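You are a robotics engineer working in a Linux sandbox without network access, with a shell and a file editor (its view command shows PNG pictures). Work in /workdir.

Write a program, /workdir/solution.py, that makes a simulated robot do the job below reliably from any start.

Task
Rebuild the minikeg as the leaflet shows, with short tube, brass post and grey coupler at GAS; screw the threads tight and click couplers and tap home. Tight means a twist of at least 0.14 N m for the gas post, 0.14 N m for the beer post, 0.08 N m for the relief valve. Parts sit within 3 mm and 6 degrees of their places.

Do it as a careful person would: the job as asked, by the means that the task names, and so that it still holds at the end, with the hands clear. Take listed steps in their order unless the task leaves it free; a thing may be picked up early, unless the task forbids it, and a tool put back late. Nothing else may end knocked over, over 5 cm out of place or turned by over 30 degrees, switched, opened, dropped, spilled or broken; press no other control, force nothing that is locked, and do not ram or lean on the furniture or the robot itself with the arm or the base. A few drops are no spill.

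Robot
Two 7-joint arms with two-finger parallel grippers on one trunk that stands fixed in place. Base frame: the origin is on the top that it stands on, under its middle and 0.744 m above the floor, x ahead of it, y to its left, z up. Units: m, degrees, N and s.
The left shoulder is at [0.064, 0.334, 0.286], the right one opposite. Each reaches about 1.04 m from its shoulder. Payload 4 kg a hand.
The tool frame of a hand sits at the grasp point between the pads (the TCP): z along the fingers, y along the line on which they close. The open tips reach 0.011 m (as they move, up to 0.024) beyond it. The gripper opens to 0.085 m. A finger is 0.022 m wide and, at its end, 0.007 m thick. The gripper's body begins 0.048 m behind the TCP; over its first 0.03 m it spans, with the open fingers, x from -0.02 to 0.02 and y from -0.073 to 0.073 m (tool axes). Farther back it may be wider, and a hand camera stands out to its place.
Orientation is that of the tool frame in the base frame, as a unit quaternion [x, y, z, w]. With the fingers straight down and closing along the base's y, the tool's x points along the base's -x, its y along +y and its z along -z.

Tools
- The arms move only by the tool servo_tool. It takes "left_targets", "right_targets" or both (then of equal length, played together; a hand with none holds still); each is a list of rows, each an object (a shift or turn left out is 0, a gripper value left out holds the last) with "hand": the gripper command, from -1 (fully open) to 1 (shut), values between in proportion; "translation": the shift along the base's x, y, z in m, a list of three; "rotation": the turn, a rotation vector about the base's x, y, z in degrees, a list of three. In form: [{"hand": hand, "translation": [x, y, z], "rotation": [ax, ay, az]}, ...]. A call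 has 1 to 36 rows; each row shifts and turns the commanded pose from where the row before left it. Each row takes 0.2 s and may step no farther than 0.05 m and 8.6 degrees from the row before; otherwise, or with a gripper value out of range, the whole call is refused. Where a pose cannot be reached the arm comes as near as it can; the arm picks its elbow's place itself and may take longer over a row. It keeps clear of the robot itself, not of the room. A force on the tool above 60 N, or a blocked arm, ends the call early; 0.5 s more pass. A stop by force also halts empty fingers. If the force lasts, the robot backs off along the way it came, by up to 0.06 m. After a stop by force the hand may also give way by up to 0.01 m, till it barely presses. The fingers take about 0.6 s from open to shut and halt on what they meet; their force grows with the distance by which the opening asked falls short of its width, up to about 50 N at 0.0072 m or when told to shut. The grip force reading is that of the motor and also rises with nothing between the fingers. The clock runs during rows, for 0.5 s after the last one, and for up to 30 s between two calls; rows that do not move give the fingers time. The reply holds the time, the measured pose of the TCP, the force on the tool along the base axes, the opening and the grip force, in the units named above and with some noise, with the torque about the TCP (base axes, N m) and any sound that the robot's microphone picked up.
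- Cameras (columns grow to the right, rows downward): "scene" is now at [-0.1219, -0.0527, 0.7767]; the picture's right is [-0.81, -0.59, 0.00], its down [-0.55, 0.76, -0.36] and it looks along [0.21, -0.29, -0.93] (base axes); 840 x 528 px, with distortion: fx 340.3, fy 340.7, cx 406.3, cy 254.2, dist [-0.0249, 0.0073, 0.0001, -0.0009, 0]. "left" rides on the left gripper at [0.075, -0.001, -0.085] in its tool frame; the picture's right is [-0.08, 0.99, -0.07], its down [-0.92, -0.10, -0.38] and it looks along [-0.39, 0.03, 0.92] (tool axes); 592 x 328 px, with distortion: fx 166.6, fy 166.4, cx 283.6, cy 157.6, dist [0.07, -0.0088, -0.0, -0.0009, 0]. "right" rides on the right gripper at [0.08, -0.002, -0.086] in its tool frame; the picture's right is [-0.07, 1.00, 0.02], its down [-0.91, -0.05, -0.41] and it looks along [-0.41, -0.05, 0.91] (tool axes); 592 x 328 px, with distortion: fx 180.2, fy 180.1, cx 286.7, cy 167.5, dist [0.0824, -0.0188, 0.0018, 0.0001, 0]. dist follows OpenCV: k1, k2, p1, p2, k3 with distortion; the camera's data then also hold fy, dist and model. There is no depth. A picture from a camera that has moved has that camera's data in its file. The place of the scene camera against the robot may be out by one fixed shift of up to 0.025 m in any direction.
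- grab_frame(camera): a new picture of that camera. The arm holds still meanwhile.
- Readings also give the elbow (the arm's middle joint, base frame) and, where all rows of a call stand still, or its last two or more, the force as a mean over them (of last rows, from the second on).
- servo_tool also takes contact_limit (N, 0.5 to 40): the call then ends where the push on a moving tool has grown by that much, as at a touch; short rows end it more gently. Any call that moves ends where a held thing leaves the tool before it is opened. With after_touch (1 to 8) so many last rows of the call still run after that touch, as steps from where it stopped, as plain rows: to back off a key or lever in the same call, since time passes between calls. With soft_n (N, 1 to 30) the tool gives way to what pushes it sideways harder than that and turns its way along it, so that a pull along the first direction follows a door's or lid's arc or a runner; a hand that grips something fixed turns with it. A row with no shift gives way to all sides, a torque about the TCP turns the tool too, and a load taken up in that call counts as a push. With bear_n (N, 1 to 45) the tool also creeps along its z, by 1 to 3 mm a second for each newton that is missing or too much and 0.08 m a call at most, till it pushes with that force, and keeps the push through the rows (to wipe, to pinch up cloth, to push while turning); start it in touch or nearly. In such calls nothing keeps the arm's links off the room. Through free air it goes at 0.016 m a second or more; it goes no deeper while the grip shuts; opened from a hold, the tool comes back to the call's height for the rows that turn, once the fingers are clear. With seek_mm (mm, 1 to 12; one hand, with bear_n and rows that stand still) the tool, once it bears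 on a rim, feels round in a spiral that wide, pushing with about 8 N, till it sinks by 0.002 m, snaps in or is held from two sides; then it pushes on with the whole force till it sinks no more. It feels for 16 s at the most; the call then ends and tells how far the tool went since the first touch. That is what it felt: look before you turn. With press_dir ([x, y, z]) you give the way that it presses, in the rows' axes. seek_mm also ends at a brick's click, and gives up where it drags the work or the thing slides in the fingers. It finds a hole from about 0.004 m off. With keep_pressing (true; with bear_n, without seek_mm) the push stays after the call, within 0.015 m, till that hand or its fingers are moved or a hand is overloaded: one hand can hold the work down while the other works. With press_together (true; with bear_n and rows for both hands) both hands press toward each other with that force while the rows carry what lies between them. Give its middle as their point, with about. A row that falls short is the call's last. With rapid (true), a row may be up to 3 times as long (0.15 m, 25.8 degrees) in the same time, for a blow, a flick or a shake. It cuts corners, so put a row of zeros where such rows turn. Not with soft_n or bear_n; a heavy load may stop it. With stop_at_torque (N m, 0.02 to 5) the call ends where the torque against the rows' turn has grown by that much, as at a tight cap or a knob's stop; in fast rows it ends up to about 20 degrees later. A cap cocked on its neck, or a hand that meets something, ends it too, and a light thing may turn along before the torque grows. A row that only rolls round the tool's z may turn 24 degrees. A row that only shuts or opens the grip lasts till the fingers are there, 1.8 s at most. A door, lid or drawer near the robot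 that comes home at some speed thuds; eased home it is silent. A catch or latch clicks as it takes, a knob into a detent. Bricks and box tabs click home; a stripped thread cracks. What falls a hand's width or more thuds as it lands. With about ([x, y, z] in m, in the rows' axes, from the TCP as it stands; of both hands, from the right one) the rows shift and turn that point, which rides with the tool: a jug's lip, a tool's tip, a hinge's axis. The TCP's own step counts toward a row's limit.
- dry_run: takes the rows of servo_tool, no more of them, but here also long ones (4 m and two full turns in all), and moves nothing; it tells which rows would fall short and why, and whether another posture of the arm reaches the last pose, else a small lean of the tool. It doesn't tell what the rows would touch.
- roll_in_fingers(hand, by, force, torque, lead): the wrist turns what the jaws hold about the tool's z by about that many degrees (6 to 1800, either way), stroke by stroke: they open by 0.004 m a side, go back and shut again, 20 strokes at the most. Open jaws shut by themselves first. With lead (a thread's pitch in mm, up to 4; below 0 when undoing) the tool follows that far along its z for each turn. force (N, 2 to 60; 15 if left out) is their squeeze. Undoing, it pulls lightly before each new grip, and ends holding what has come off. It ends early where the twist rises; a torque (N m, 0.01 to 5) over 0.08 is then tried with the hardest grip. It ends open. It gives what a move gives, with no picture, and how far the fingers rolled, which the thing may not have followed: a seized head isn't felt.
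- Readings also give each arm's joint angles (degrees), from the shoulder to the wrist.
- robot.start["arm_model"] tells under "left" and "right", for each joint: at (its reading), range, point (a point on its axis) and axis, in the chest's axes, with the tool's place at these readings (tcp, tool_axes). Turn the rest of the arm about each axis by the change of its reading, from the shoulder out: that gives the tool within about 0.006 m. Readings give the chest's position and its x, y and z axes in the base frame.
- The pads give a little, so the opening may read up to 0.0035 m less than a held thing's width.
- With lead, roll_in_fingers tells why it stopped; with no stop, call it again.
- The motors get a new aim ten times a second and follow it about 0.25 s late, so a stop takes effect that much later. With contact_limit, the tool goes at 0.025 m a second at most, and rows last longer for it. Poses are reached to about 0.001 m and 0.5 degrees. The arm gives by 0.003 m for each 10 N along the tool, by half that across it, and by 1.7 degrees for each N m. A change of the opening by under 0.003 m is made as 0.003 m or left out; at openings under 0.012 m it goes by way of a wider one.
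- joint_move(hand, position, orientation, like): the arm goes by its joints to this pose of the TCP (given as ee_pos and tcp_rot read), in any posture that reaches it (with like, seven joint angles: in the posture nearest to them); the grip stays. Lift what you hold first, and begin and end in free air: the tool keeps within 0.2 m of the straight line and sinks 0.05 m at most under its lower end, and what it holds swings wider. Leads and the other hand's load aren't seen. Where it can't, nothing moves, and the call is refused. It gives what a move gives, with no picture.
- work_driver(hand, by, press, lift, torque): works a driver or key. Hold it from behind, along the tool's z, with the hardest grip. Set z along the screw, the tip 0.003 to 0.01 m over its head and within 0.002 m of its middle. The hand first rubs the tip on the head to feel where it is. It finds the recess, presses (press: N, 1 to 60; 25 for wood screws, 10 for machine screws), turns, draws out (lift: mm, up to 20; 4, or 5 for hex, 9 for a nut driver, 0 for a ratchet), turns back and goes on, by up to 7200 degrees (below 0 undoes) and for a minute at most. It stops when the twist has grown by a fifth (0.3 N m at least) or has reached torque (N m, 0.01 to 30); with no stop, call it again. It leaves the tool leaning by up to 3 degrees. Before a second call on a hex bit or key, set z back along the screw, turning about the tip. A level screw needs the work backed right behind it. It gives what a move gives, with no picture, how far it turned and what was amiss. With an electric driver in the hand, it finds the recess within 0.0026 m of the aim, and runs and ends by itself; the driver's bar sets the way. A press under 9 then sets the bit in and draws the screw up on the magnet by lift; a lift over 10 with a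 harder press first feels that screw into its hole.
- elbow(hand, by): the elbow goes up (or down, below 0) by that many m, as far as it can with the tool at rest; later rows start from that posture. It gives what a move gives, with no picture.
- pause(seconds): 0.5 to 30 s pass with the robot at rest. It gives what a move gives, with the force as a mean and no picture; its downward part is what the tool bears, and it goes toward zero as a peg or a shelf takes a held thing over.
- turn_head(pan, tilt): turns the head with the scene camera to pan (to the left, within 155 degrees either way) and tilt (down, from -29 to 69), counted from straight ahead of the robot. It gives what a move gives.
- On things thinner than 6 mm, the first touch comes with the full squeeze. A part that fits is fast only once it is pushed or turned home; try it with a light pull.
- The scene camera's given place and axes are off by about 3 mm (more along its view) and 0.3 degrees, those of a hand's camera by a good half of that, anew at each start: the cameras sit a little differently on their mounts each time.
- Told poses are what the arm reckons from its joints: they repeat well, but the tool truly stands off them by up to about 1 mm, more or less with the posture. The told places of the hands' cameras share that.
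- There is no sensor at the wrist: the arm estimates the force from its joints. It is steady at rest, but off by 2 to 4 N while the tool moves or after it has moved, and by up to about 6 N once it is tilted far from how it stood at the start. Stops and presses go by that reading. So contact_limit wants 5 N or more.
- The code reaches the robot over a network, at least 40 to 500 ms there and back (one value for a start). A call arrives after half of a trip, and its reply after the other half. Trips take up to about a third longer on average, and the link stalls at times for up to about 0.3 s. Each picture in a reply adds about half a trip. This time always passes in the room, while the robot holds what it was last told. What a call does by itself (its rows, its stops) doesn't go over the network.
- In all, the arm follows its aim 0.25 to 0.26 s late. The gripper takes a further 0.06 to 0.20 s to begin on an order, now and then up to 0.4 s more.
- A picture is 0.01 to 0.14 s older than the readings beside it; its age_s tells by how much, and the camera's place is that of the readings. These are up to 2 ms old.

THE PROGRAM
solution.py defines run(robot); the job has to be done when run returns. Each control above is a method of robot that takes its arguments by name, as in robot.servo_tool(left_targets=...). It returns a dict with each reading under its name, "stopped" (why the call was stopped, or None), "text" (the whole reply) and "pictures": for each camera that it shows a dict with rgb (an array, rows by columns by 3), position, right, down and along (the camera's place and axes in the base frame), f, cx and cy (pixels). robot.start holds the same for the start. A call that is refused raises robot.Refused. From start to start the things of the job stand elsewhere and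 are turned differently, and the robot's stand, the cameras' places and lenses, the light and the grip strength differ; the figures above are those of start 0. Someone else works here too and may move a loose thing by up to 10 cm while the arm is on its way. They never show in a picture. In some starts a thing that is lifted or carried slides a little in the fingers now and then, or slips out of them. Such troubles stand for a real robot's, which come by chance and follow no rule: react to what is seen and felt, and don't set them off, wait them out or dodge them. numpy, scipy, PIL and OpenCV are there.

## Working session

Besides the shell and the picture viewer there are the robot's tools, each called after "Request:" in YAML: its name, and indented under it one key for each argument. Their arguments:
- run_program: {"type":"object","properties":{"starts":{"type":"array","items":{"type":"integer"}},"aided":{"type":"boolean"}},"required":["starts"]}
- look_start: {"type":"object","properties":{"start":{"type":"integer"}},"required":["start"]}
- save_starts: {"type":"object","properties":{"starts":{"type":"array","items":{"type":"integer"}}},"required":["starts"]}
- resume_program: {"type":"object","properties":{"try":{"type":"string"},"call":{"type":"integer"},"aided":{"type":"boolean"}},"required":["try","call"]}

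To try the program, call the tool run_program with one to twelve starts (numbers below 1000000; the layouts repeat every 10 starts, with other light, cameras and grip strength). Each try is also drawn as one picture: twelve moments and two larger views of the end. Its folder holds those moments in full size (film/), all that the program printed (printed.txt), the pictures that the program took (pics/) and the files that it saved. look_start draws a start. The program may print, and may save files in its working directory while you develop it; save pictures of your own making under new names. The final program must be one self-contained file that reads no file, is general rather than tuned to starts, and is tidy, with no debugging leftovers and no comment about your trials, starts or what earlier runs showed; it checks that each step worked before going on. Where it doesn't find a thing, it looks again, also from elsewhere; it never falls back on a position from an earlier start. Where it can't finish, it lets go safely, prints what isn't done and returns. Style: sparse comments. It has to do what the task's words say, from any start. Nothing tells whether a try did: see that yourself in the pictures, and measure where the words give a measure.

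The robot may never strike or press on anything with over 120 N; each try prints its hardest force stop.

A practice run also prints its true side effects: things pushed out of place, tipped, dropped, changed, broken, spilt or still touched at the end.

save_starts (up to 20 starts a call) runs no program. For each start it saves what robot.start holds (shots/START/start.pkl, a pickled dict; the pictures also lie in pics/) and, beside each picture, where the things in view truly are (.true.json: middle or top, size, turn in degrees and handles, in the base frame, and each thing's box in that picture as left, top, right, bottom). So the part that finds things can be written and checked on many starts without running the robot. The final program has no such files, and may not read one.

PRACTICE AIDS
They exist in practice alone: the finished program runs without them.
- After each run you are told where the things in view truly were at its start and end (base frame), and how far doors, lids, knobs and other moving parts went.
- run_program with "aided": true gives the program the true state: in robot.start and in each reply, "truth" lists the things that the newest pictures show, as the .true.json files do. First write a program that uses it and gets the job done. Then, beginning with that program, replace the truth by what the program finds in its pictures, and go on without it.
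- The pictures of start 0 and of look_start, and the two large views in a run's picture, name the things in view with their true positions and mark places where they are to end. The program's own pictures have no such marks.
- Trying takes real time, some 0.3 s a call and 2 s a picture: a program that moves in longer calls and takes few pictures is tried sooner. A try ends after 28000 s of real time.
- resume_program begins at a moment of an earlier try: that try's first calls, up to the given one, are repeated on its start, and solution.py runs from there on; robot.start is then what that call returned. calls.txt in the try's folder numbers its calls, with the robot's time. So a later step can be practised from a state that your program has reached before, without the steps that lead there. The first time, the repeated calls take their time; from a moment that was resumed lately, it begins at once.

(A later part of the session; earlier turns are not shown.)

```bash
cd /workdir; cat src/40_motion.py
```

```text
# ---------------------------------------------------------------- the robot

def tip_reach(opening):
    """How far the fingertips stand beyond the TCP."""
    return -0.0327 + np.sqrt(0.05715 ** 2 - (opening / 2 - 0.0057) ** 2)


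def hand_balls(opening):
    """Balls (x, y, z, radius) that cover the hand; the first PAD_BALLS of them are the pads."""
    half, tip = opening / 2, tip_reach(opening)
    pads = [(x, s * (half + 0.0035), tip - z, 0.0045) for s in (-1, 1) for x in (-0.007, 0.007) for z in (0.005, 0.017, 0.029)]
    near, far = np.array([half + 0.012, tip - 0.05]), np.array([0.046 + 0.13 * opening, -0.062 - 0.17 * opening])
    links = [(0, s * y, z, 0.021) for s in (-1, 1) for y, z in np.linspace(near, far, 3)]
    body = [(0, -0.02, -0.07, 0.026), (0, 0.02, -0.07, 0.026), (-0.044, 0, -0.094, 0.021), (0.08, 0, -0.095, 0.031)]
    body += [(0.062, y, -0.152, 0.027) for y in (-0.03, 0, 0.03)] + [(0, 0, -z, 0.045) for z in (0.122, 0.16, 0.2, 0.24)]
    return np.array(pads + links + body)


PAD_BALLS = 12


def part_balls(kind):
    """Balls that cover a part, in its own frame."""
    balls = []
    for solid in SHAPES[kind]:
        if solid.paint != 'hole':
            axis = solid.normals[-1]
            along = (solid.corners - solid.middle) @ axis
            radius = np.linalg.norm(solid.corners - solid.middle - along[:, None] * axis, axis=1).max()
            inset = min(radius, np.ptp(along) / 2)
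            for s in np.linspace(along.min() + inset, along.max() - inset, int(np.ptp(along) / 0.015) + 1):
                balls.append([*(solid.middle + s * axis), radius])
    return np.array(balls)


@dataclass
class Obstacle:
    """A box, or a cylinder round its z, with its middle at T."""
    T: np.ndarray
    half: np.ndarray
    round: bool = False

    def distance(self, points):
        local = np.abs((points - self.T[:3, 3]) @ self.T[:3, :3])
        x, y, z = np.moveaxis(local, -1, 0)
        over = [np.hypot(x, y) - self.half[0]] if self.round else [x - self.half[0], y - self.half[1]]
        over = np.array(over + [z - self.half[2]])
        return np.sqrt((np.maximum(over, 0) ** 2).sum(0)) + np.minimum(over.max(0), 0)

    def hides(self, eye, points):
        """Whether the obstacle stands between the eye and each point."""
        start, ends = apply(inverse(self.T), eye), apply(inverse(self.T), points)
        rate = ends - start + 1e-12
        a, b = (-self.half - start) / rate, (self.half - start) / rate
        enter, leave = np.minimum(a, b), np.maximum(a, b)
        if self.round:
            square = (rate[..., :2] ** 2).sum(-1)
            middle = -(rate[..., :2] @ start[:2]) / square
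            chord = middle ** 2 - (start[:2] @ start[:2] - self.half[0] ** 2) / square
            chord = np.where(chord > 0, np.sqrt(np.abs(chord)), -9)
            enter[..., :2], leave[..., :2] = (middle - chord)[..., None], (middle + chord)[..., None]
        return np.maximum(enter.max(-1), 0) < np.minimum(leave.min(-1), 1)


def column(foot, radius, height):
    return Obstacle(pose(np.add(foot, height / 2 * UP)), np.array([radius, radius, height / 2]), True)


def rod(a, b, radius):
    axis = unit(b - a)
    across = np.cross(UP, axis)
    T = pose((a + b) / 2, unit(across + 1e-9) * np.arccos(np.clip(axis[2], -1, 1)))
    return Obstacle(T, np.array([radius, radius, np.linalg.norm(b - a) / 2]), True)


def finger_boxes(opening):
    """Boxes round what a hand's camera sees of its own gripper."""
    half, tip = opening / 2, tip_reach(opening)
    boxes = [Obstacle(pose([0, 0, -0.078]), np.array([0.022, 0.05, 0.033]))]
    for s in (-1, 1):
        near, far = np.array([0, s * (half + 0.012), tip - 0.04]), np.array([0, s * (0.032 + 0.13 * opening), -0.075])
        link = pose((near + far) / 2) @ spin('x', -np.degrees(np.arctan2(*(near - far)[1:])))
        boxes += [Obstacle(pose([0, s * (half + 0.0035), tip - 0.025]), np.array([0.012, 0.0047, 0.025])),
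                  Obstacle(pose([0, s * (half + 0.011), tip - 0.03]), np.array([0.009, 0.007, 0.026])),
                  Obstacle(link, np.array([0.021, 0.017, np.linalg.norm(near - far) / 2 + 0.008]))]
    return boxes


MAST = [column([0, 0, 0], 0.055, 0.12), column([0, 0, 0], 0.035, 0.9),
        Obstacle(pose([0, 0, 0.14]), np.array([0.085, 0.04, 0.08])), column([-0.02, 0, 0.68], 0.14, 0.25)]


class Link:
    """The robot's controls, and the newest readings that they gave."""

    def __init__(self, robot):
        self.robot = robot
        self.readings = dict(robot.start)

    def call(self, control, **arguments):
        try:
            reply = getattr(self.robot, control)(**arguments)
        except self.robot.Refused as refusal:
            raise Trouble(f'{control} was refused: {refusal}')
        self.readings.update(reply)
        return reply


class Arm:
    """One arm: its readings, its kinematics and its plain moves."""

    def __init__(self, link, name):
        self.link, self.name = link, name
        start = link.robot.start
        model = start['arm_model'][name]
        origin, axes = np.array(start['chest position']), np.array(start['chest axes']).T
        self.zero = np.radians(model['at'])
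        self.low, self.high = np.radians(model['range']).T
        self.pivots = origin + np.array(model['point']) @ axes.T
        self.axes = unit(np.array(model['axis']) @ axes.T)
        self.tcp, self.tool_axes = origin + axes @ model['tcp'], axes @ np.array(model['tool_axes']).T
        self.base = self.pivots[0] * [1, 1, 0]
        self.camera_fix = np.eye(4)
        self.load = None

    def reading(self, what):
        return np.array(self.link.readings[f'{self.name}_{what}'], float)

    @property
    def tool(self):
        T = pose(self.reading('ee_pos'))
        T[:3, :3] = Rotation.from_quat(self.reading('tcp_rot')).as_matrix()
        return T

    @property
    def joints(self):
        return np.radians(self.reading('joint angles'))

    @property
    def opening(self):
        return float(self.reading('gripper_width'))

    def forward(self, q):
        """For each posture: the tool's pose, and a point on and the direction of each joint's axis."""
        change = np.atleast_2d(q) - self.zero
        R, t = np.tile(np.eye(3), (len(change), 1, 1)), np.zeros((len(change), 3))
        pivots, axes = [], []
        for pivot, axis, angle in zip(self.pivots, self.axes, change.T[:, :, None, None]):
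            pivots.append(R @ pivot + t)
            axes.append(R @ axis)
            K = np.cross(np.eye(3), axis)
            R = R @ (np.eye(3) + np.sin(angle) * K + (1 - np.cos(angle)) * (K @ K))
            t = pivots[-1] - R @ pivot
        T = np.tile(np.eye(4), (len(change), 1, 1))
        T[:, :3, :3], T[:, :3, 3] = R @ self.tool_axes, R @ self.tcp + t
        return T, np.stack(pivots, 1), np.stack(axes, 1)

    def solve(self, goals, q, rounds=14):
        """Postures for tool poses, from the seeds q whose third joint is kept; also whether each is valid."""
        q = np.array(q, float)
        for _ in range(rounds):
            T, pivots, axes = self.forward(q)
            turn = Rotation.from_matrix(goals[:, :3, :3] @ T[:, :3, :3].transpose(0, 2, 1)).as_rotvec()
            error = np.hstack([goals[:, :3, 3] - T[:, :3, 3], 0.3 * turn])
            J = np.concatenate([np.cross(axes, T[:, None, :3, 3] - pivots), 0.3 * axes], 2)
            J[:, 2] = 0
            step = (J @ np.linalg.solve(J.transpose(0, 2, 1) @ J + 5e-5 * np.eye(6), error[..., None]))[..., 0]
            q += step / np.maximum(1, np.abs(step).max(1, keepdims=True) / 0.7)
        q = (q + np.pi) % (2 * np.pi) - np.pi
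        margin = np.radians([8, 5, 8, 4, 8, 4, 7])
        within = ((q > self.low + margin) & (q < self.high - margin)).all(1) & (q[:, 3] > np.radians(16))
        return q, within & (np.linalg.norm(error, axis=1) < 0.001)

    def seeds(self, goals, swivel):
        """Elbow-up postures close to those for the tool poses."""
        wrist = goals[:, :3, 3] - 0.31 * goals[:, :3, 2] - self.pivots[1]
        ahead = np.cross(self.axes[1], UP)
        out = np.hypot(wrist[:, 0], wrist[:, 1])
        span = np.clip(np.hypot(out, wrist[:, 2]), 0.2, 0.73)
        q = np.zeros((len(goals), 7))
        q[:, 0] = self.zero[0] + self.axes[0, 2] * (np.arctan2(wrist[:, 1], wrist[:, 0]) - np.arctan2(ahead[1], ahead[0]))
        q[:, 1] = np.arctan2(out, wrist[:, 2]) - np.arccos((0.421 ** 2 + span ** 2 - 0.314 ** 2) / (2 * 0.421 * span))
        q[:, 3] = np.pi - np.arccos((0.421 ** 2 + 0.314 ** 2 - span ** 2) / (2 * 0.421 * 0.314))
        q[:, 2] = swivel
        T, _, axes = self.forward(q)
        bend = np.cross(T[:, :3, 2], goals[:, :3, 2])
        q[:, 4] = angle_about(axes[:, 4], axes[:, 5], bend)
        q[:, 5] = np.clip(np.arctan2(np.linalg.norm(bend, axis=1), (T[:, :3, 2] * goals[:, :3, 2]).sum(1)), 0.3, 2.2)
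        T, _, axes = self.forward(q)
        q[:, 6] = angle_about(axes[:, 6], T[:, :3, 1], goals[:, :3, 1])
        return q

    def balls(self, q, opening, load=None):
        """Centres and radii of balls that cover pads, hand, load, forearm and upper arm, in this order."""
        T, pivots, _ = self.forward(q)
        hand = hand_balls(opening)
        if load is not None:
            carried = part_balls(load.kind)
            hand = np.vstack([hand, np.column_stack([apply(load.T, carried[:, :3]), carried[:, 3]])])
        centres = [hand[:, :3] @ T[:, :3, :3].transpose(0, 2, 1) + T[:, None, :3, 3]]
        for a, b, count in ((5, 3, 6), (3, 1, 7)):
            share = np.arange(count)[:, None] / count
            centres.append(pivots[:, None, a] * (1 - share) + pivots[:, None, b] * share)
        return np.concatenate(centres, 1), np.concatenate([hand[:, 3], np.full(6, 0.055), np.full(7, 0.062)])

    def limbs(self):
        """The arm as it stands now, as obstacles."""
        T, pivots, _ = self.forward(self.joints)
        T, pivots = T[0], pivots[0]
        beyond = [(a - 0.05 * unit(b - a), b + 0.05 * unit(b - a)) for a, b in (pivots[[1, 3]], pivots[[3, 5]])]
        return [column(self.base, 0.05, 0.33), rod(*beyond[0], 0.06), rod(*beyond[1], 0.055),
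                rod(apply(T, [0, 0, -0.35]), apply(T, [0, 0, -0.1]), 0.05),
                Obstacle(T @ pose([0.02, 0, -0.07]), np.array([0.08, 0.075, 0.1]))]

    def rows(self, rows, **options):
        return self.link.call('servo_tool', **{f'{self.name}_targets': rows}, **options)

    def slide(self, goal, step=0.04, **options):
        """Straight move of the tool."""
        shift, turn = goal[:3, 3] - self.tool[:3, 3], np.degrees(turn_between(self.tool, goal))
        count = int(np.clip(np.ceil(max(np.linalg.norm(shift) / step, np.linalg.norm(turn) / 8)), 1, 36))
        return self.rows([{'translation': (shift / count).tolist(), 'rotation': (turn / count).tolist()}] * count, **options)

    def miss(self, goal):
        """Distance from a pose, with a turn counted at a lever of 0.1 m."""
        return np.linalg.norm(goal[:3, 3] - self.tool[:3, 3]) + 0.1 * np.linalg.norm(turn_between(self.tool, goal))

    def settle(self, goal, within=0.6 * MM):
        for _ in range(4):
            if self.miss(goal) < within:
                break
            if self.slide(goal)['stopped']:
                raise Trouble('the hand was stopped on its way')
        if self.miss(goal) > 4 * MM:
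            raise Trouble('the hand does not get to its place')

    def set_opening(self, opening):
        return self.rows([{'hand': float(np.clip(1 - opening / 0.0425, -1, 1))}])

    def swing(self, q):
        """Move by the joints to a posture."""
        goal = self.forward(q)[0][0]
        reply = self.link.call('joint_move', hand=self.name, position=goal[:3, 3].tolist(), like=np.degrees(q).tolist(),
                               orientation=Rotation.from_matrix(goal[:3, :3]).as_quat().tolist())
        if reply['stopped']:
            raise Trouble(f"the {self.name} arm was stopped: {reply['stopped']}")


@dataclass
class Approach:
    """A way to a tool pose: the posture at a hover above it, and the posture at the pose."""
    arm: Arm
    index: int
    goal: np.ndarray
    hover: np.ndarray
    posture: np.ndarray
    cost: float


class Planner:
    """Finds postures and paths that keep an arm clear of what is known to be in the room."""

    def __init__(self, arms, scene):
        self.arms, self.scene = arms, scene
        self.random = np.random.default_rng(0)

    def other(self, arm):
        return self.arms[1 - self.arms.index(arm)]

    def clearance(self, arm, q, opening, load=None, skip=(), moving=False):
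        """For each posture, the smallest gap at the pads and load, and the smallest gap elsewhere."""
        centres, radii = arm.balls(q, opening, load)
        hand = len(radii) - 13
        gaps = centres[..., 2] - self.scene.table_z
        low, high = centres.min((0, 1)), centres.max((0, 1))
        neighbour = self.other(arm).limbs()[:None if moving else 1]
        for obstacle in self.scene.obstacles(skip) + MAST + neighbour:
            if obstacle.distance((low + high) / 2) < np.linalg.norm(high - low) / 2 + 0.1:
                gaps = np.minimum(gaps, obstacle.distance(centres))
        gaps[:, :hand + 1] = np.minimum(gaps[:, :hand + 1], column(arm.base, 0.06, 0.34).distance(centres[:, :hand + 1]))
        upper = np.linalg.norm(centres[:, :hand, None] - centres[:, None, -7:], axis=-1).min(2) - 0.062
        gaps[:, :hand] = np.minimum(gaps[:, :hand], upper)
        gaps -= radii
        fine = np.r_[:PAD_BALLS, len(hand_balls(opening)):hand]
        return gaps[:, fine].min(1), np.delete(gaps, fine, 1).min(1)

    def approaches(self, arm, goals, opening, lift, load=None, skip=(), roll_room=0.0):
        """Ways to those of the tool poses that the arm can reach straight down from a hover, best first."""
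        goals = np.array(goals)
        swivels = np.radians([0, 30, -30, 65, -65])
        index = np.tile(np.arange(len(goals)), len(swivels))
        swivel = np.repeat(swivels, len(goals))
        near = np.linalg.norm(goals[index, :3, 3] - 0.31 * goals[index, :3, 2] - arm.pivots[1], axis=1) < 0.75
        index, swivel = index[near], swivel[near]
        if not len(index):
            return []
        q, ok = arm.solve(goals[index], arm.seeds(goals[index], swivel))
        index, q = index[ok], q[ok]
        if not len(index):
            return []
        hover, ok = arm.solve(pose(lift * UP) @ goals[index], q, 7)
        ok &= (np.abs(hover - q).max(1) < 1.0) & (np.minimum(q[:, 5], hover[:, 5]) > np.radians(10))
        ok &= np.abs(q[:, 6]) < arm.high[6] - np.radians(roll_room)
        index, q, hover = index[ok], q[ok], hover[ok]
        if not len(index):
            return []
        steps = np.linspace(0, 1, 2 + int(lift / 0.03))[:, None, None] if lift else np.zeros((1, 1, 1))
        fine, wide = self.clearance(arm, (q + steps * (hover - q)).reshape(-1, 7), opening, None, skip)
        fine, wide = fine.reshape(len(steps), -1).min(0), wide.reshape(len(steps), -1).min(0)
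        ok = (fine > 0) & (wide > 0.002)
        if load is not None:
            ok &= self.clearance(arm, hover, opening, load, skip)[0] > 0.003
        to_limit = np.degrees(np.minimum(np.minimum(q, hover) - arm.low, arm.high - np.maximum(q, hover)))
        cost = (0.25 * np.abs(hover - arm.joints).max(1) + 0.5 * np.abs(q[:, 2]) + (np.clip(1 - to_limit / 25, 0, 1) ** 2).sum(1)
                + 3 * np.clip(1 - wide / 0.03, 0, 1) ** 2 + np.clip(1 - q[:, 5] / 0.5, 0, 1))
        order = [i for i in np.argsort(cost) if ok[i]]
        best = {index[i]: i for i in reversed(order)}
        return [Approach(arm, index[i], goals[index[i]], hover[i], q[i], cost[i]) for i in order if best[index[i]] == i]

    def detours(self, arm, q):
        """A posture, and others near it with the hand higher."""
        T = arm.forward(q)[0][0]
        inward = unit((arm.base - T[:3, 3]) * [1, 1, 0])
        shifts = [h * UP + d * inward for h in (0.04, 0.08, 0.13, 0.19, 0.26, 0.33) for d in (0, 0.6 * h, -0.6 * h)]
        shifts += list(self.random.uniform([-0.2, -0.2, 0.05], [0.2, 0.2, 0.3], (14, 3)))
        found, ok = arm.solve(np.array([pose(s) @ T for s in shifts]), np.tile(q, (len(shifts), 1)))
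        return [q] + list(found[ok & (np.abs(found - q).max(1) < 2)])

    def route(self, arm, goal):
        """Postures to pass on the way to a posture."""
        start, opening = arm.joints, arm.opening
        reach = np.array([0.6, 0.6, 0.3, 0.55, 0.25, 0.33, 0.1])

        def gaps(q):
            return np.minimum(*self.clearance(arm, q, opening, arm.load, moving=True))

        def length(a, b):
            return np.linalg.norm((a - b) * reach) + 0.08 * (a is not b)

        ends = np.array([start, goal])
        end_gaps = gaps(ends)
        end_places = arm.forward(ends)[0][:, :3, 3]
        known = {}

        def free(a, b):
            if a is not b and (id(a), id(b)) not in known:
                q = np.linspace(a, b, 3 + int(length(a, b) / 0.015))
                places = arm.forward(q)[0][:, :3, 3]
                apart = np.linalg.norm(places[:, None] - end_places, axis=2)
                wanted = np.minimum(0.025, (np.minimum(end_gaps, 0.02) - 0.003 + 0.2 * apart).min(1))
                inside = arm.load is None or (self.scene.inside_table(places) > min(0.03, self.scene.inside_table(end_places).min() - 0.01)).all()
                known[id(a), id(b)] = inside and (gaps(q) > wanted).all()
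            return a is b or known[id(a), id(b)]

        for _ in range(3):
            known.clear()
            firsts, lasts = self.detours(arm, start), self.detours(arm, goal)
            pairs = sorted(((a, b) for a in firsts for b in lasts), key=lambda p: length(start, p[0]) + length(*p) + length(p[1], goal))
            for a, b in pairs:
                if free(start, a) and free(b, goal) and free(a, b):
                    return [start] + [a] * (a is not start) + [b] * (b is not goal) + [goal]
        raise Trouble(f'no clear path for the {arm.name} arm')

    def travel(self, arm, goal):
        path = self.route(arm, goal)
        for a, b in zip(path, path[1:]):
            hops = int(np.ceil(np.abs(b - a)[:6].max() / 0.8 + 1e-6))
            for q in np.linspace(a, b, hops + 1)[1:]:
                if np.abs(q - arm.joints).max() > 0.005:
                    arm.swing(q)


def from_above(at, direction):
    """Tool pose with the fingers down and the camera's side toward a direction in degrees."""
    return pose(at) @ spin('z', direction) @ spin('x', 180)
```

```bash
cd /workdir; cat src/50_scene.py src/55_match.py src/70_handling.py
```

```text
# ---------------------------------------------------------------- what is known of the room

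TABLE = np.array([0.75, 1.4])


@dataclass
class Part:
    """A part of the kit. T is its pose in the room, or in the tool's frame while it is a hand's load."""
    kind: str
    T: np.ndarray
    share: float = 0.0
    evidence: float = 0.0

    @property
    def middle(self):
        return apply(self.T, [0, 0, LENGTH[self.kind] / 2])

    @property
    def foot(self):
        """Height of the lowest point."""
        return min(apply(self.T, s.corners)[:, 2].min() for s in SHAPES[self.kind] if s.paint != 'hole')

    def obstacles(self):
        found = []
        for solid in SHAPES[self.kind]:
            if solid.paint != 'hole':
                axis = solid.normals[-1]
                along = (solid.corners - solid.middle) @ axis
                radius = np.linalg.norm(solid.corners - solid.middle - along[:, None] * axis, axis=1).max()
                found.append(rod(*apply(self.T, [solid.middle + s * axis for s in (along.min(), along.max())]), radius))
        return found


@dataclass
class Seat:
    """Where a part goes: the height of its foot in the keg's frame as it meets the seat and when it is home (mm), and its turn."""
    kind: str
    port: str
    meets: float
    home: float
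    turn: float = 0.0

    @property
    def depth(self):
        return (self.meets - self.home) * MM

    def mouth(self, scene):
        return scene.keg @ pose([*PORTS[self.port][:2], self.meets * MM]) @ spin('z', self.turn)


STEPS = [Seat('relief valve', 'lid', 153, 145), Seat('short tube', 'GAS', 153.4, 110.7), Seat('long tube', 'BEER', 153.4, 27.7),
         Seat('poppet', 'GAS', 154.7, 147.2), Seat('poppet', 'BEER', 154.7, 147.2),
         Seat('gas post', 'GAS', 189, 143), Seat('beer post', 'BEER', 189, 143),
         Seat('gas coupler', 'GAS', 191, 173, 90), Seat('beer coupler', 'BEER', 191, 173), Seat('tap', 'BEER', 215, 200, -90)]


class Scene:
    def __init__(self):
        self.table_z = 0.0
        self.table = self.leaflet = self.keg = None
        self.blocks, self.loose, self.fitted, self.unknown = [], [], [], []

    def inside_table(self, points):
        """How far the points lie inside the table's edges."""
        return (TABLE / 2 - np.abs(apply(inverse(self.table), points)[..., :2])).min(-1)

    def below(self, seat):
        """The parts already fitted at a seat's port."""
        return [part for part in self.fitted if flat_distance(part.middle, seat.mouth(self)[:3, 3]) < 0.02]

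    def furniture(self):
        found = list(self.blocks)
        if self.leaflet is not None:
            found += [Obstacle(self.leaflet @ pose([-0.075, 0, 0.132]) @ spin('y', -29), np.array([0.012, 0.222, 0.163])),
                      Obstacle(self.leaflet @ pose([-0.15, 0, 0.1]), np.array([0.05, 0.222, 0.1]))]
        if self.keg is not None:
            found += [column(self.keg[:3, 3], KEG_RADIUS, 0.14), column(self.keg[:3, 3], 0.05, 0.15)]
        return found

    def obstacles(self, skip=()):
        found = self.furniture() + self.unknown
        if self.leaflet is not None:
            back = np.sign(self.table[:3, 0] @ -self.leaflet[:3, 0])
            found.append(Obstacle(self.table @ pose([back * (TABLE[0] / 2 + 0.48), 0, 0]), np.array([0.5, 2, 2])))
        for part in self.loose + self.fitted:
            if not any(part is other for other in skip):
                found += part.obstacles()
        return found


def sight_angle(picture, tool):
    """Degrees between the tool's z and the middle of the free part of a hand camera's picture."""
    along = tool[:3, :3].T @ picture['along']
    upper_edge = np.degrees(np.arctan2(-along[0], along[2]) - np.arctan(picture['cy'] / picture['f']))
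    return max((upper_edge + 33) / 2, 10)


class Eyes:
    """Takes pictures, and moves a hand to where its camera sees a point."""

    def __init__(self, link, arms, planner):
        self.link, self.arms, self.planner, self.scene = link, arms, planner, planner.scene
        start = link.robot.start['pictures']
        self.mount = {arm: apply(inverse(arm.tool), start[arm.name]['position']) for arm in arms}
        self.sight = {arm: sight_angle(start[arm.name], arm.tool) for arm in arms}
        self.head_fix = np.eye(4)

    def picture(self, camera):
        return self.link.call('grab_frame', camera=camera)['pictures'][camera]

    def from_head(self, pan, tilt=66):
        self.link.call('turn_head', pan=pan, tilt=tilt)
        view = View(self.picture('scene'))
        view.T = self.head_fix @ view.T
        return view

    def from_hand(self, arm):
        view = View(self.picture(arm.name), arm.tool)
        view.T = arm.tool @ arm.camera_fix @ inverse(arm.tool) @ view.T
        view.usable[view.hidden(finger_boxes(arm.opening), arm.tool)] = 0
        view.arm = arm
        return view

    def park(self, arm):
        side = np.sign(arm.base[1])
        spot = arm.base + [0.17, 0.29 * side, 0.36]
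        if np.linalg.norm(arm.tool[:3, 3] - spot) > 0.02:
            ways = self.planner.approaches(arm, [from_above(spot, a) for a in range(0, 360, 30)], arm.opening, 0, arm.load)
            if not ways:
                raise Trouble(f'no place to rest the {arm.name} arm')
            self.planner.travel(arm, ways[0].hover)

    def go(self, way):
        self.park(self.planner.other(way.arm))
        self.planner.travel(way.arm, way.hover)

    def viewpoints(self, arm, point, distance, slant, unlike=()):
        """Ways to poses from which a hand camera sees a point, slant degrees off the vertical."""
        sight = spin('y', -self.sight[arm])[:3, 2]
        goals = []
        for direction in range(0, 360, 30):
            T = from_above([0, 0, 0], direction) @ spin('y', min(self.sight[arm] - slant, 0))
            eye = point - distance * T[:3, :3] @ sight
            blocked = any(o.hides(eye, point[None])[0] for o in self.scene.furniture() + MAST[:3] if o.distance(point) > 0.003)
            if not blocked and all(degrees_between(eye - point, view.eye - point) > 22 for view in unlike):
                goals.append(pose(eye - T[:3, :3] @ self.mount[arm]) @ T)
        return self.planner.approaches(arm, goals, arm.opening, 0, arm.load) if goals else []

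    def look(self, point, distance, slant, arms=None, unlike=()):
        """A picture of a point from about that distance, unlike the views given."""
        point = np.asarray(point, float)
        for farther, angle in ((0, slant), (0.035, slant), (0.035, 15), (0.08, 25), (0.08, 40), (0.15, 25), (0.15, 45), (0.25, 45)):
            ways = [w for arm in arms or self.arms for w in self.viewpoints(arm, point, distance + farther, angle, unlike)]
            for way in sorted(ways, key=lambda w: w.cost + 0.7 * flat_distance(w.arm.tool[:3, 3], point))[:3]:
                try:
                    self.go(way)
                except Trouble:
                    continue
                return self.from_hand(way.arm)
        raise Trouble('no viewpoint in reach')


# ---------------------------------------------------------------- telling parts from pictures

def polish(views, part, shift=2 * MM):
    """The part with its pose fitted to the edges, and with the evidence for it."""
    about, solids = pose(part.middle), SHAPES[part.kind]
    lying = abs(part.T[2, 2]) < 0.7
    start = inverse(about) @ part.T

    def place(x):
        return about @ pose(x[:3]) @ spin('z', x[3]) @ start @ spin('z', x[4])
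    spread = [shift, shift, 0.5 * MM, 6, 6 if lying and part.kind in ('gas coupler', 'tap') else 0.01]
    T = place(refine([(view, solids, place) for view in views], spread, (3, 2, 1.5, 1.2)))
    share, length = support(views, solids, T)
    return Part(part.kind, T, share, length * (share - 0.3))


def recognise(views, kinds, spot, radius):
    """Parts that may rest near a spot on a level top, likeliest first."""
    shifts = disc(radius, 1.8 / max(view.scale(spot) for view in views))
    guesses = []
    for kind in kinds:
        for tilt, roll, period in RESTS[kind]:
            step = 6 if kind == 'long tube' else 12
            tries = [best_shift(views, SHAPES[kind], pose(spot) @ spin('z', yaw) @ resting(kind, tilt, roll), shifts)
                     for yaw in range(0, max(period, 1), step)]
            tries.sort(key=lambda t: -t[0])
            unlike = [t for t in tries if np.linalg.norm(turn_between(t[1], tries[0][1])) > 0.6]
            guesses += [(vote, Part(kind, T)) for vote, T in tries[:1] + unlike[:1]]
    guesses.sort(key=lambda g: -g[0])
    return sorted((polish(views, part) for _, part in guesses[:8]), key=lambda part: -part.evidence)


# ---------------------------------------------------------------- taking hold of parts

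# Where a part is gripped: height along its axis, width there, and how far the fingertips may reach past that point (mm).
STANDING_GRIP = {'relief valve': (18, 20, 6), 'short tube': (43.3, 16, 4), 'long tube': (126.3, 16, 4), 'poppet': (31, 5.8, 8),
                 'gas post': (15, 26, 9), 'beer post': (15, 26, 9), 'gas coupler': (24, 28.8, 10), 'beer coupler': (24, 28.8, 10),
                 'tap': (28, 19.8, 8)}
LYING_GRIP = {'relief valve': (18, 20, 7), 'short tube': (27, 8.6, 5), 'long tube': (105, 8.6, 5), 'poppet': (21, 12, 4),
              'gas post': (16, 30, 7), 'beer post': (16, 30, 7), 'gas coupler': (14, 33, 6), 'beer coupler': (25, 28.8, 8),
              'tap': (56, 13, 5)}
DROPPED_IN, SPOUTED = ('short tube', 'long tube', 'poppet'), ('gas coupler', 'tap')
PAD_HALF, SLACK, HOVER = 11 * MM, 14 * MM, 0.07


@dataclass
class Grip:
    """A way to hold a part: the part's pose in the tool's frame, and the width between the pads."""
    kind: str
    T: np.ndarray
    width: float
    cost: float = 0.0

    @property
    def slant(self):
        """Degrees between the hand and the part's axis; zero from straight above its top."""
        return degrees_between(self.T[:3, 2], -UP)

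    def free_length(self):
        """How far the part's foot stands out below the fingertips."""
        return apply(inverse(self.T), [[x, 0, tip_reach(self.width)] for x in (-PAD_HALF, PAD_HALF)])[:, 2].min()


def grips(part):
    """The ways to grip a resting part with the pads level."""
    kind, axis, length = part.kind, part.T[:3, 2], LENGTH[part.kind] / MM
    options = []
    if abs(axis[2]) > 0.7:
        band, leans = STANDING_GRIP[kind], (0, 15, -15, 30, -30, 45, 60)
        if axis[2] < 0:
            band, leans = (min(band[0], length - 15), 8.6 if 'tube' in kind else band[1], 2), (60, 70)
        turns = (0, 180) if kind in SPOUTED else range(0, 360, 60 if 'post' in kind else 30)
        options += [(*band, heading(part.T[:3, 0]) + turn, lean, abs(lean) / 40) for turn in turns for lean in leans]
    else:
        for turn in (0, 180):
            for lean in (0, 10, -10, 20, -20, 30, -30, 40, -40):
                options.append((*LYING_GRIP[kind], heading(axis) + turn, lean, 0))
                if kind not in DROPPED_IN + ('tap',):
                    options.append((length / 2, length, 7, heading(axis) + turn + 90, lean, 1))
    found, floor = [], part.foot
    for height, width, past, direction, lean, cost in options:
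        centre, tilt = apply(part.T, [0, 0, height * MM]), np.radians(abs(lean))
        past = min(past * MM, (centre[2] - floor - 1.5 * MM - PAD_HALF * np.sin(tilt)) / np.cos(tilt))
        if past > 1.4 * MM:
            tool = from_above(centre, direction) @ spin('y', lean) @ pose([0, 0, past - tip_reach(width * MM)])
            found.append(Grip(kind, inverse(tool) @ part.T, width * MM, cost + np.clip(1 - past / (4 * MM), 0, 1)))
    return found


def laid_down(grip):
    """The part's orientation once the hand has tipped it on to its side."""
    axis = grip.T[:3, 2]
    leans = (np.degrees(np.arctan2(axis[2], axis[0])) + 90) % 180 - 90
    return from_above([0, 0, 0], 0) @ spin('y', leans) @ grip.T


@dataclass
class Move:
    """A way to pick a part up, and the poses in which it may be set down; none if it goes to the keg."""
    way: Approach
    grip: Grip
    places: list = None


class Tactics:
    """Chooses the arm, the grip and, where needed, a place on the table to change the grip."""

    def __init__(self, planner):
        self.planner, self.arms, self.scene = planner, planner.arms, planner.scene

    def pickups(self, part):
        options = grips(part)
        moves = []
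        for width in {grip.width for grip in options}:
            alike = [grip for grip in options if grip.width == width]
            for arm in self.arms:
                ways = self.planner.approaches(arm, [part.T @ inverse(g.T) for g in alike], width + SLACK, HOVER, skip=[part])
                moves += [Move(way, alike[way.index]) for way in ways]
        return sorted(moves, key=lambda move: move.way.cost + move.grip.cost)

    def setdowns(self, arm, grip, places, skip=()):
        goals = [T @ inverse(grip.T) for T in places]
        return self.planner.approaches(arm, goals, grip.width + SLACK, HOVER, grip, skip) if goals else []

    def fittings(self, arm, grip, seat):
        """Ways to bring a held part to its seat."""
        if grip.slant > (95 if grip.kind in DROPPED_IN else 1) or abs(grip.T[1, 2]) > 0.3:
            return []
        depth = min(seat.depth, grip.free_length() - 1.5 * MM) if grip.kind in DROPPED_IN else seat.depth
        turns = [0] if grip.kind in SPOUTED else range(0, 360, 15)
        goals = [raised(seat.mouth(self.scene), -depth) @ spin('z', turn) @ inverse(grip.T) for turn in turns]
        return self.planner.approaches(arm, goals, grip.width + SLACK, depth + 0.03, grip, self.scene.below(seat))

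    def spots(self, part, count=8):
        """Clear places on the table, the roomiest first."""
        points = apply(self.scene.table, disc(0.7, 0.025))
        points = points[(self.scene.inside_table(points) > 0.08) & (points[:, 0] > 0.1)]
        points[:, 2] = self.scene.table_z
        things = self.scene.obstacles([part]) + MAST + [column(arm.base, 0.2, 0.3) for arm in self.arms]
        room = np.min([o.distance(points + 0.02 * UP) for o in things], axis=0)
        reach = np.array([flat_distance(points, arm.base) for arm in self.arms])
        worth = np.minimum(room, 0.1) - 0.15 * np.abs(reach - 0.45).mean(0) - 0.03 * flat_distance(points, part.middle)
        chosen = []
        for point in points[room > 0.045][np.argsort(-worth[room > 0.045])]:
            if len(chosen) < count and all(flat_distance(point, other) > 0.09 for other in chosen):
                chosen.append(point)
        return chosen

    def choose(self, part, seat):
        moves = self.pickups(part)
        direct = [(move, self.fittings(move.way.arm, move.grip, seat)) for move in moves if move.grip.slant < 1][:8]
        direct = [(move.way.cost + move.grip.cost + ways[0].cost, move) for move, ways in direct if ways]
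        if direct:
            return min(direct, key=lambda option: option[0])[1]
        for move in moves:
            if move.grip.slant >= 1 and self.fittings(move.way.arm, move.grip, seat):
                return move
        spots = self.spots(part)
        for places, slants in ((self.standing_places(part, spots, seat), (0, 76)), (None, (0, 180))):
            for move in moves:
                if slants[0] <= move.grip.slant <= slants[1]:
                    move.places = self.lying_places(part, move.grip, spots) if places is None else places
                    if self.setdowns(move.way.arm, move.grip, move.places, [part]):
                        return move
        raise Trouble(f'no way to pick up the {part.kind}')

    def standing_places(self, part, spots, seat):
        """Upright poses from which a hand can take the part straight to its seat."""
        upright = [grip for grip in grips(Part(part.kind, np.eye(4))) if grip.slant < 1]
        finishers = [arm for arm in self.arms if any(self.fittings(arm, grip, seat) for grip in upright[::len(upright) // 2])]
        places = [pose(spot) @ spin('z', turn) for spot in spots for turn in range(0, 360, 30)]
        good = {way.index for arm in finishers for way in self.setdowns(arm, upright[0], places, [part])}
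        return [places[i] for i in sorted(good)]

    def lying_places(self, part, grip, spots):
        """Poses on the table from which the part can be stood up."""
        if part.T[2, 2] > 0.7:
            return []
        lying = Part(part.kind, part.T if part.T[2, 2] > -0.7 else laid_down(grip))
        lying = Part(part.kind, pose([*-lying.middle[:2], -lying.foot]) @ lying.T)
        places = [pose(spot) @ spin('z', turn) @ lying.T for spot in spots for turn in range(0, 360, 30)]
        wanted = 90 if part.kind in DROPPED_IN else 65
        next_grips = sorted(grips(lying), key=lambda g: abs(g.slant - wanted) + 10 * g.cost)[:2]
        good = {way.index for arm in self.arms for g in next_grips for way in self.setdowns(arm, g, places, [part])}
        return [places[i] for i in sorted(good)]
```

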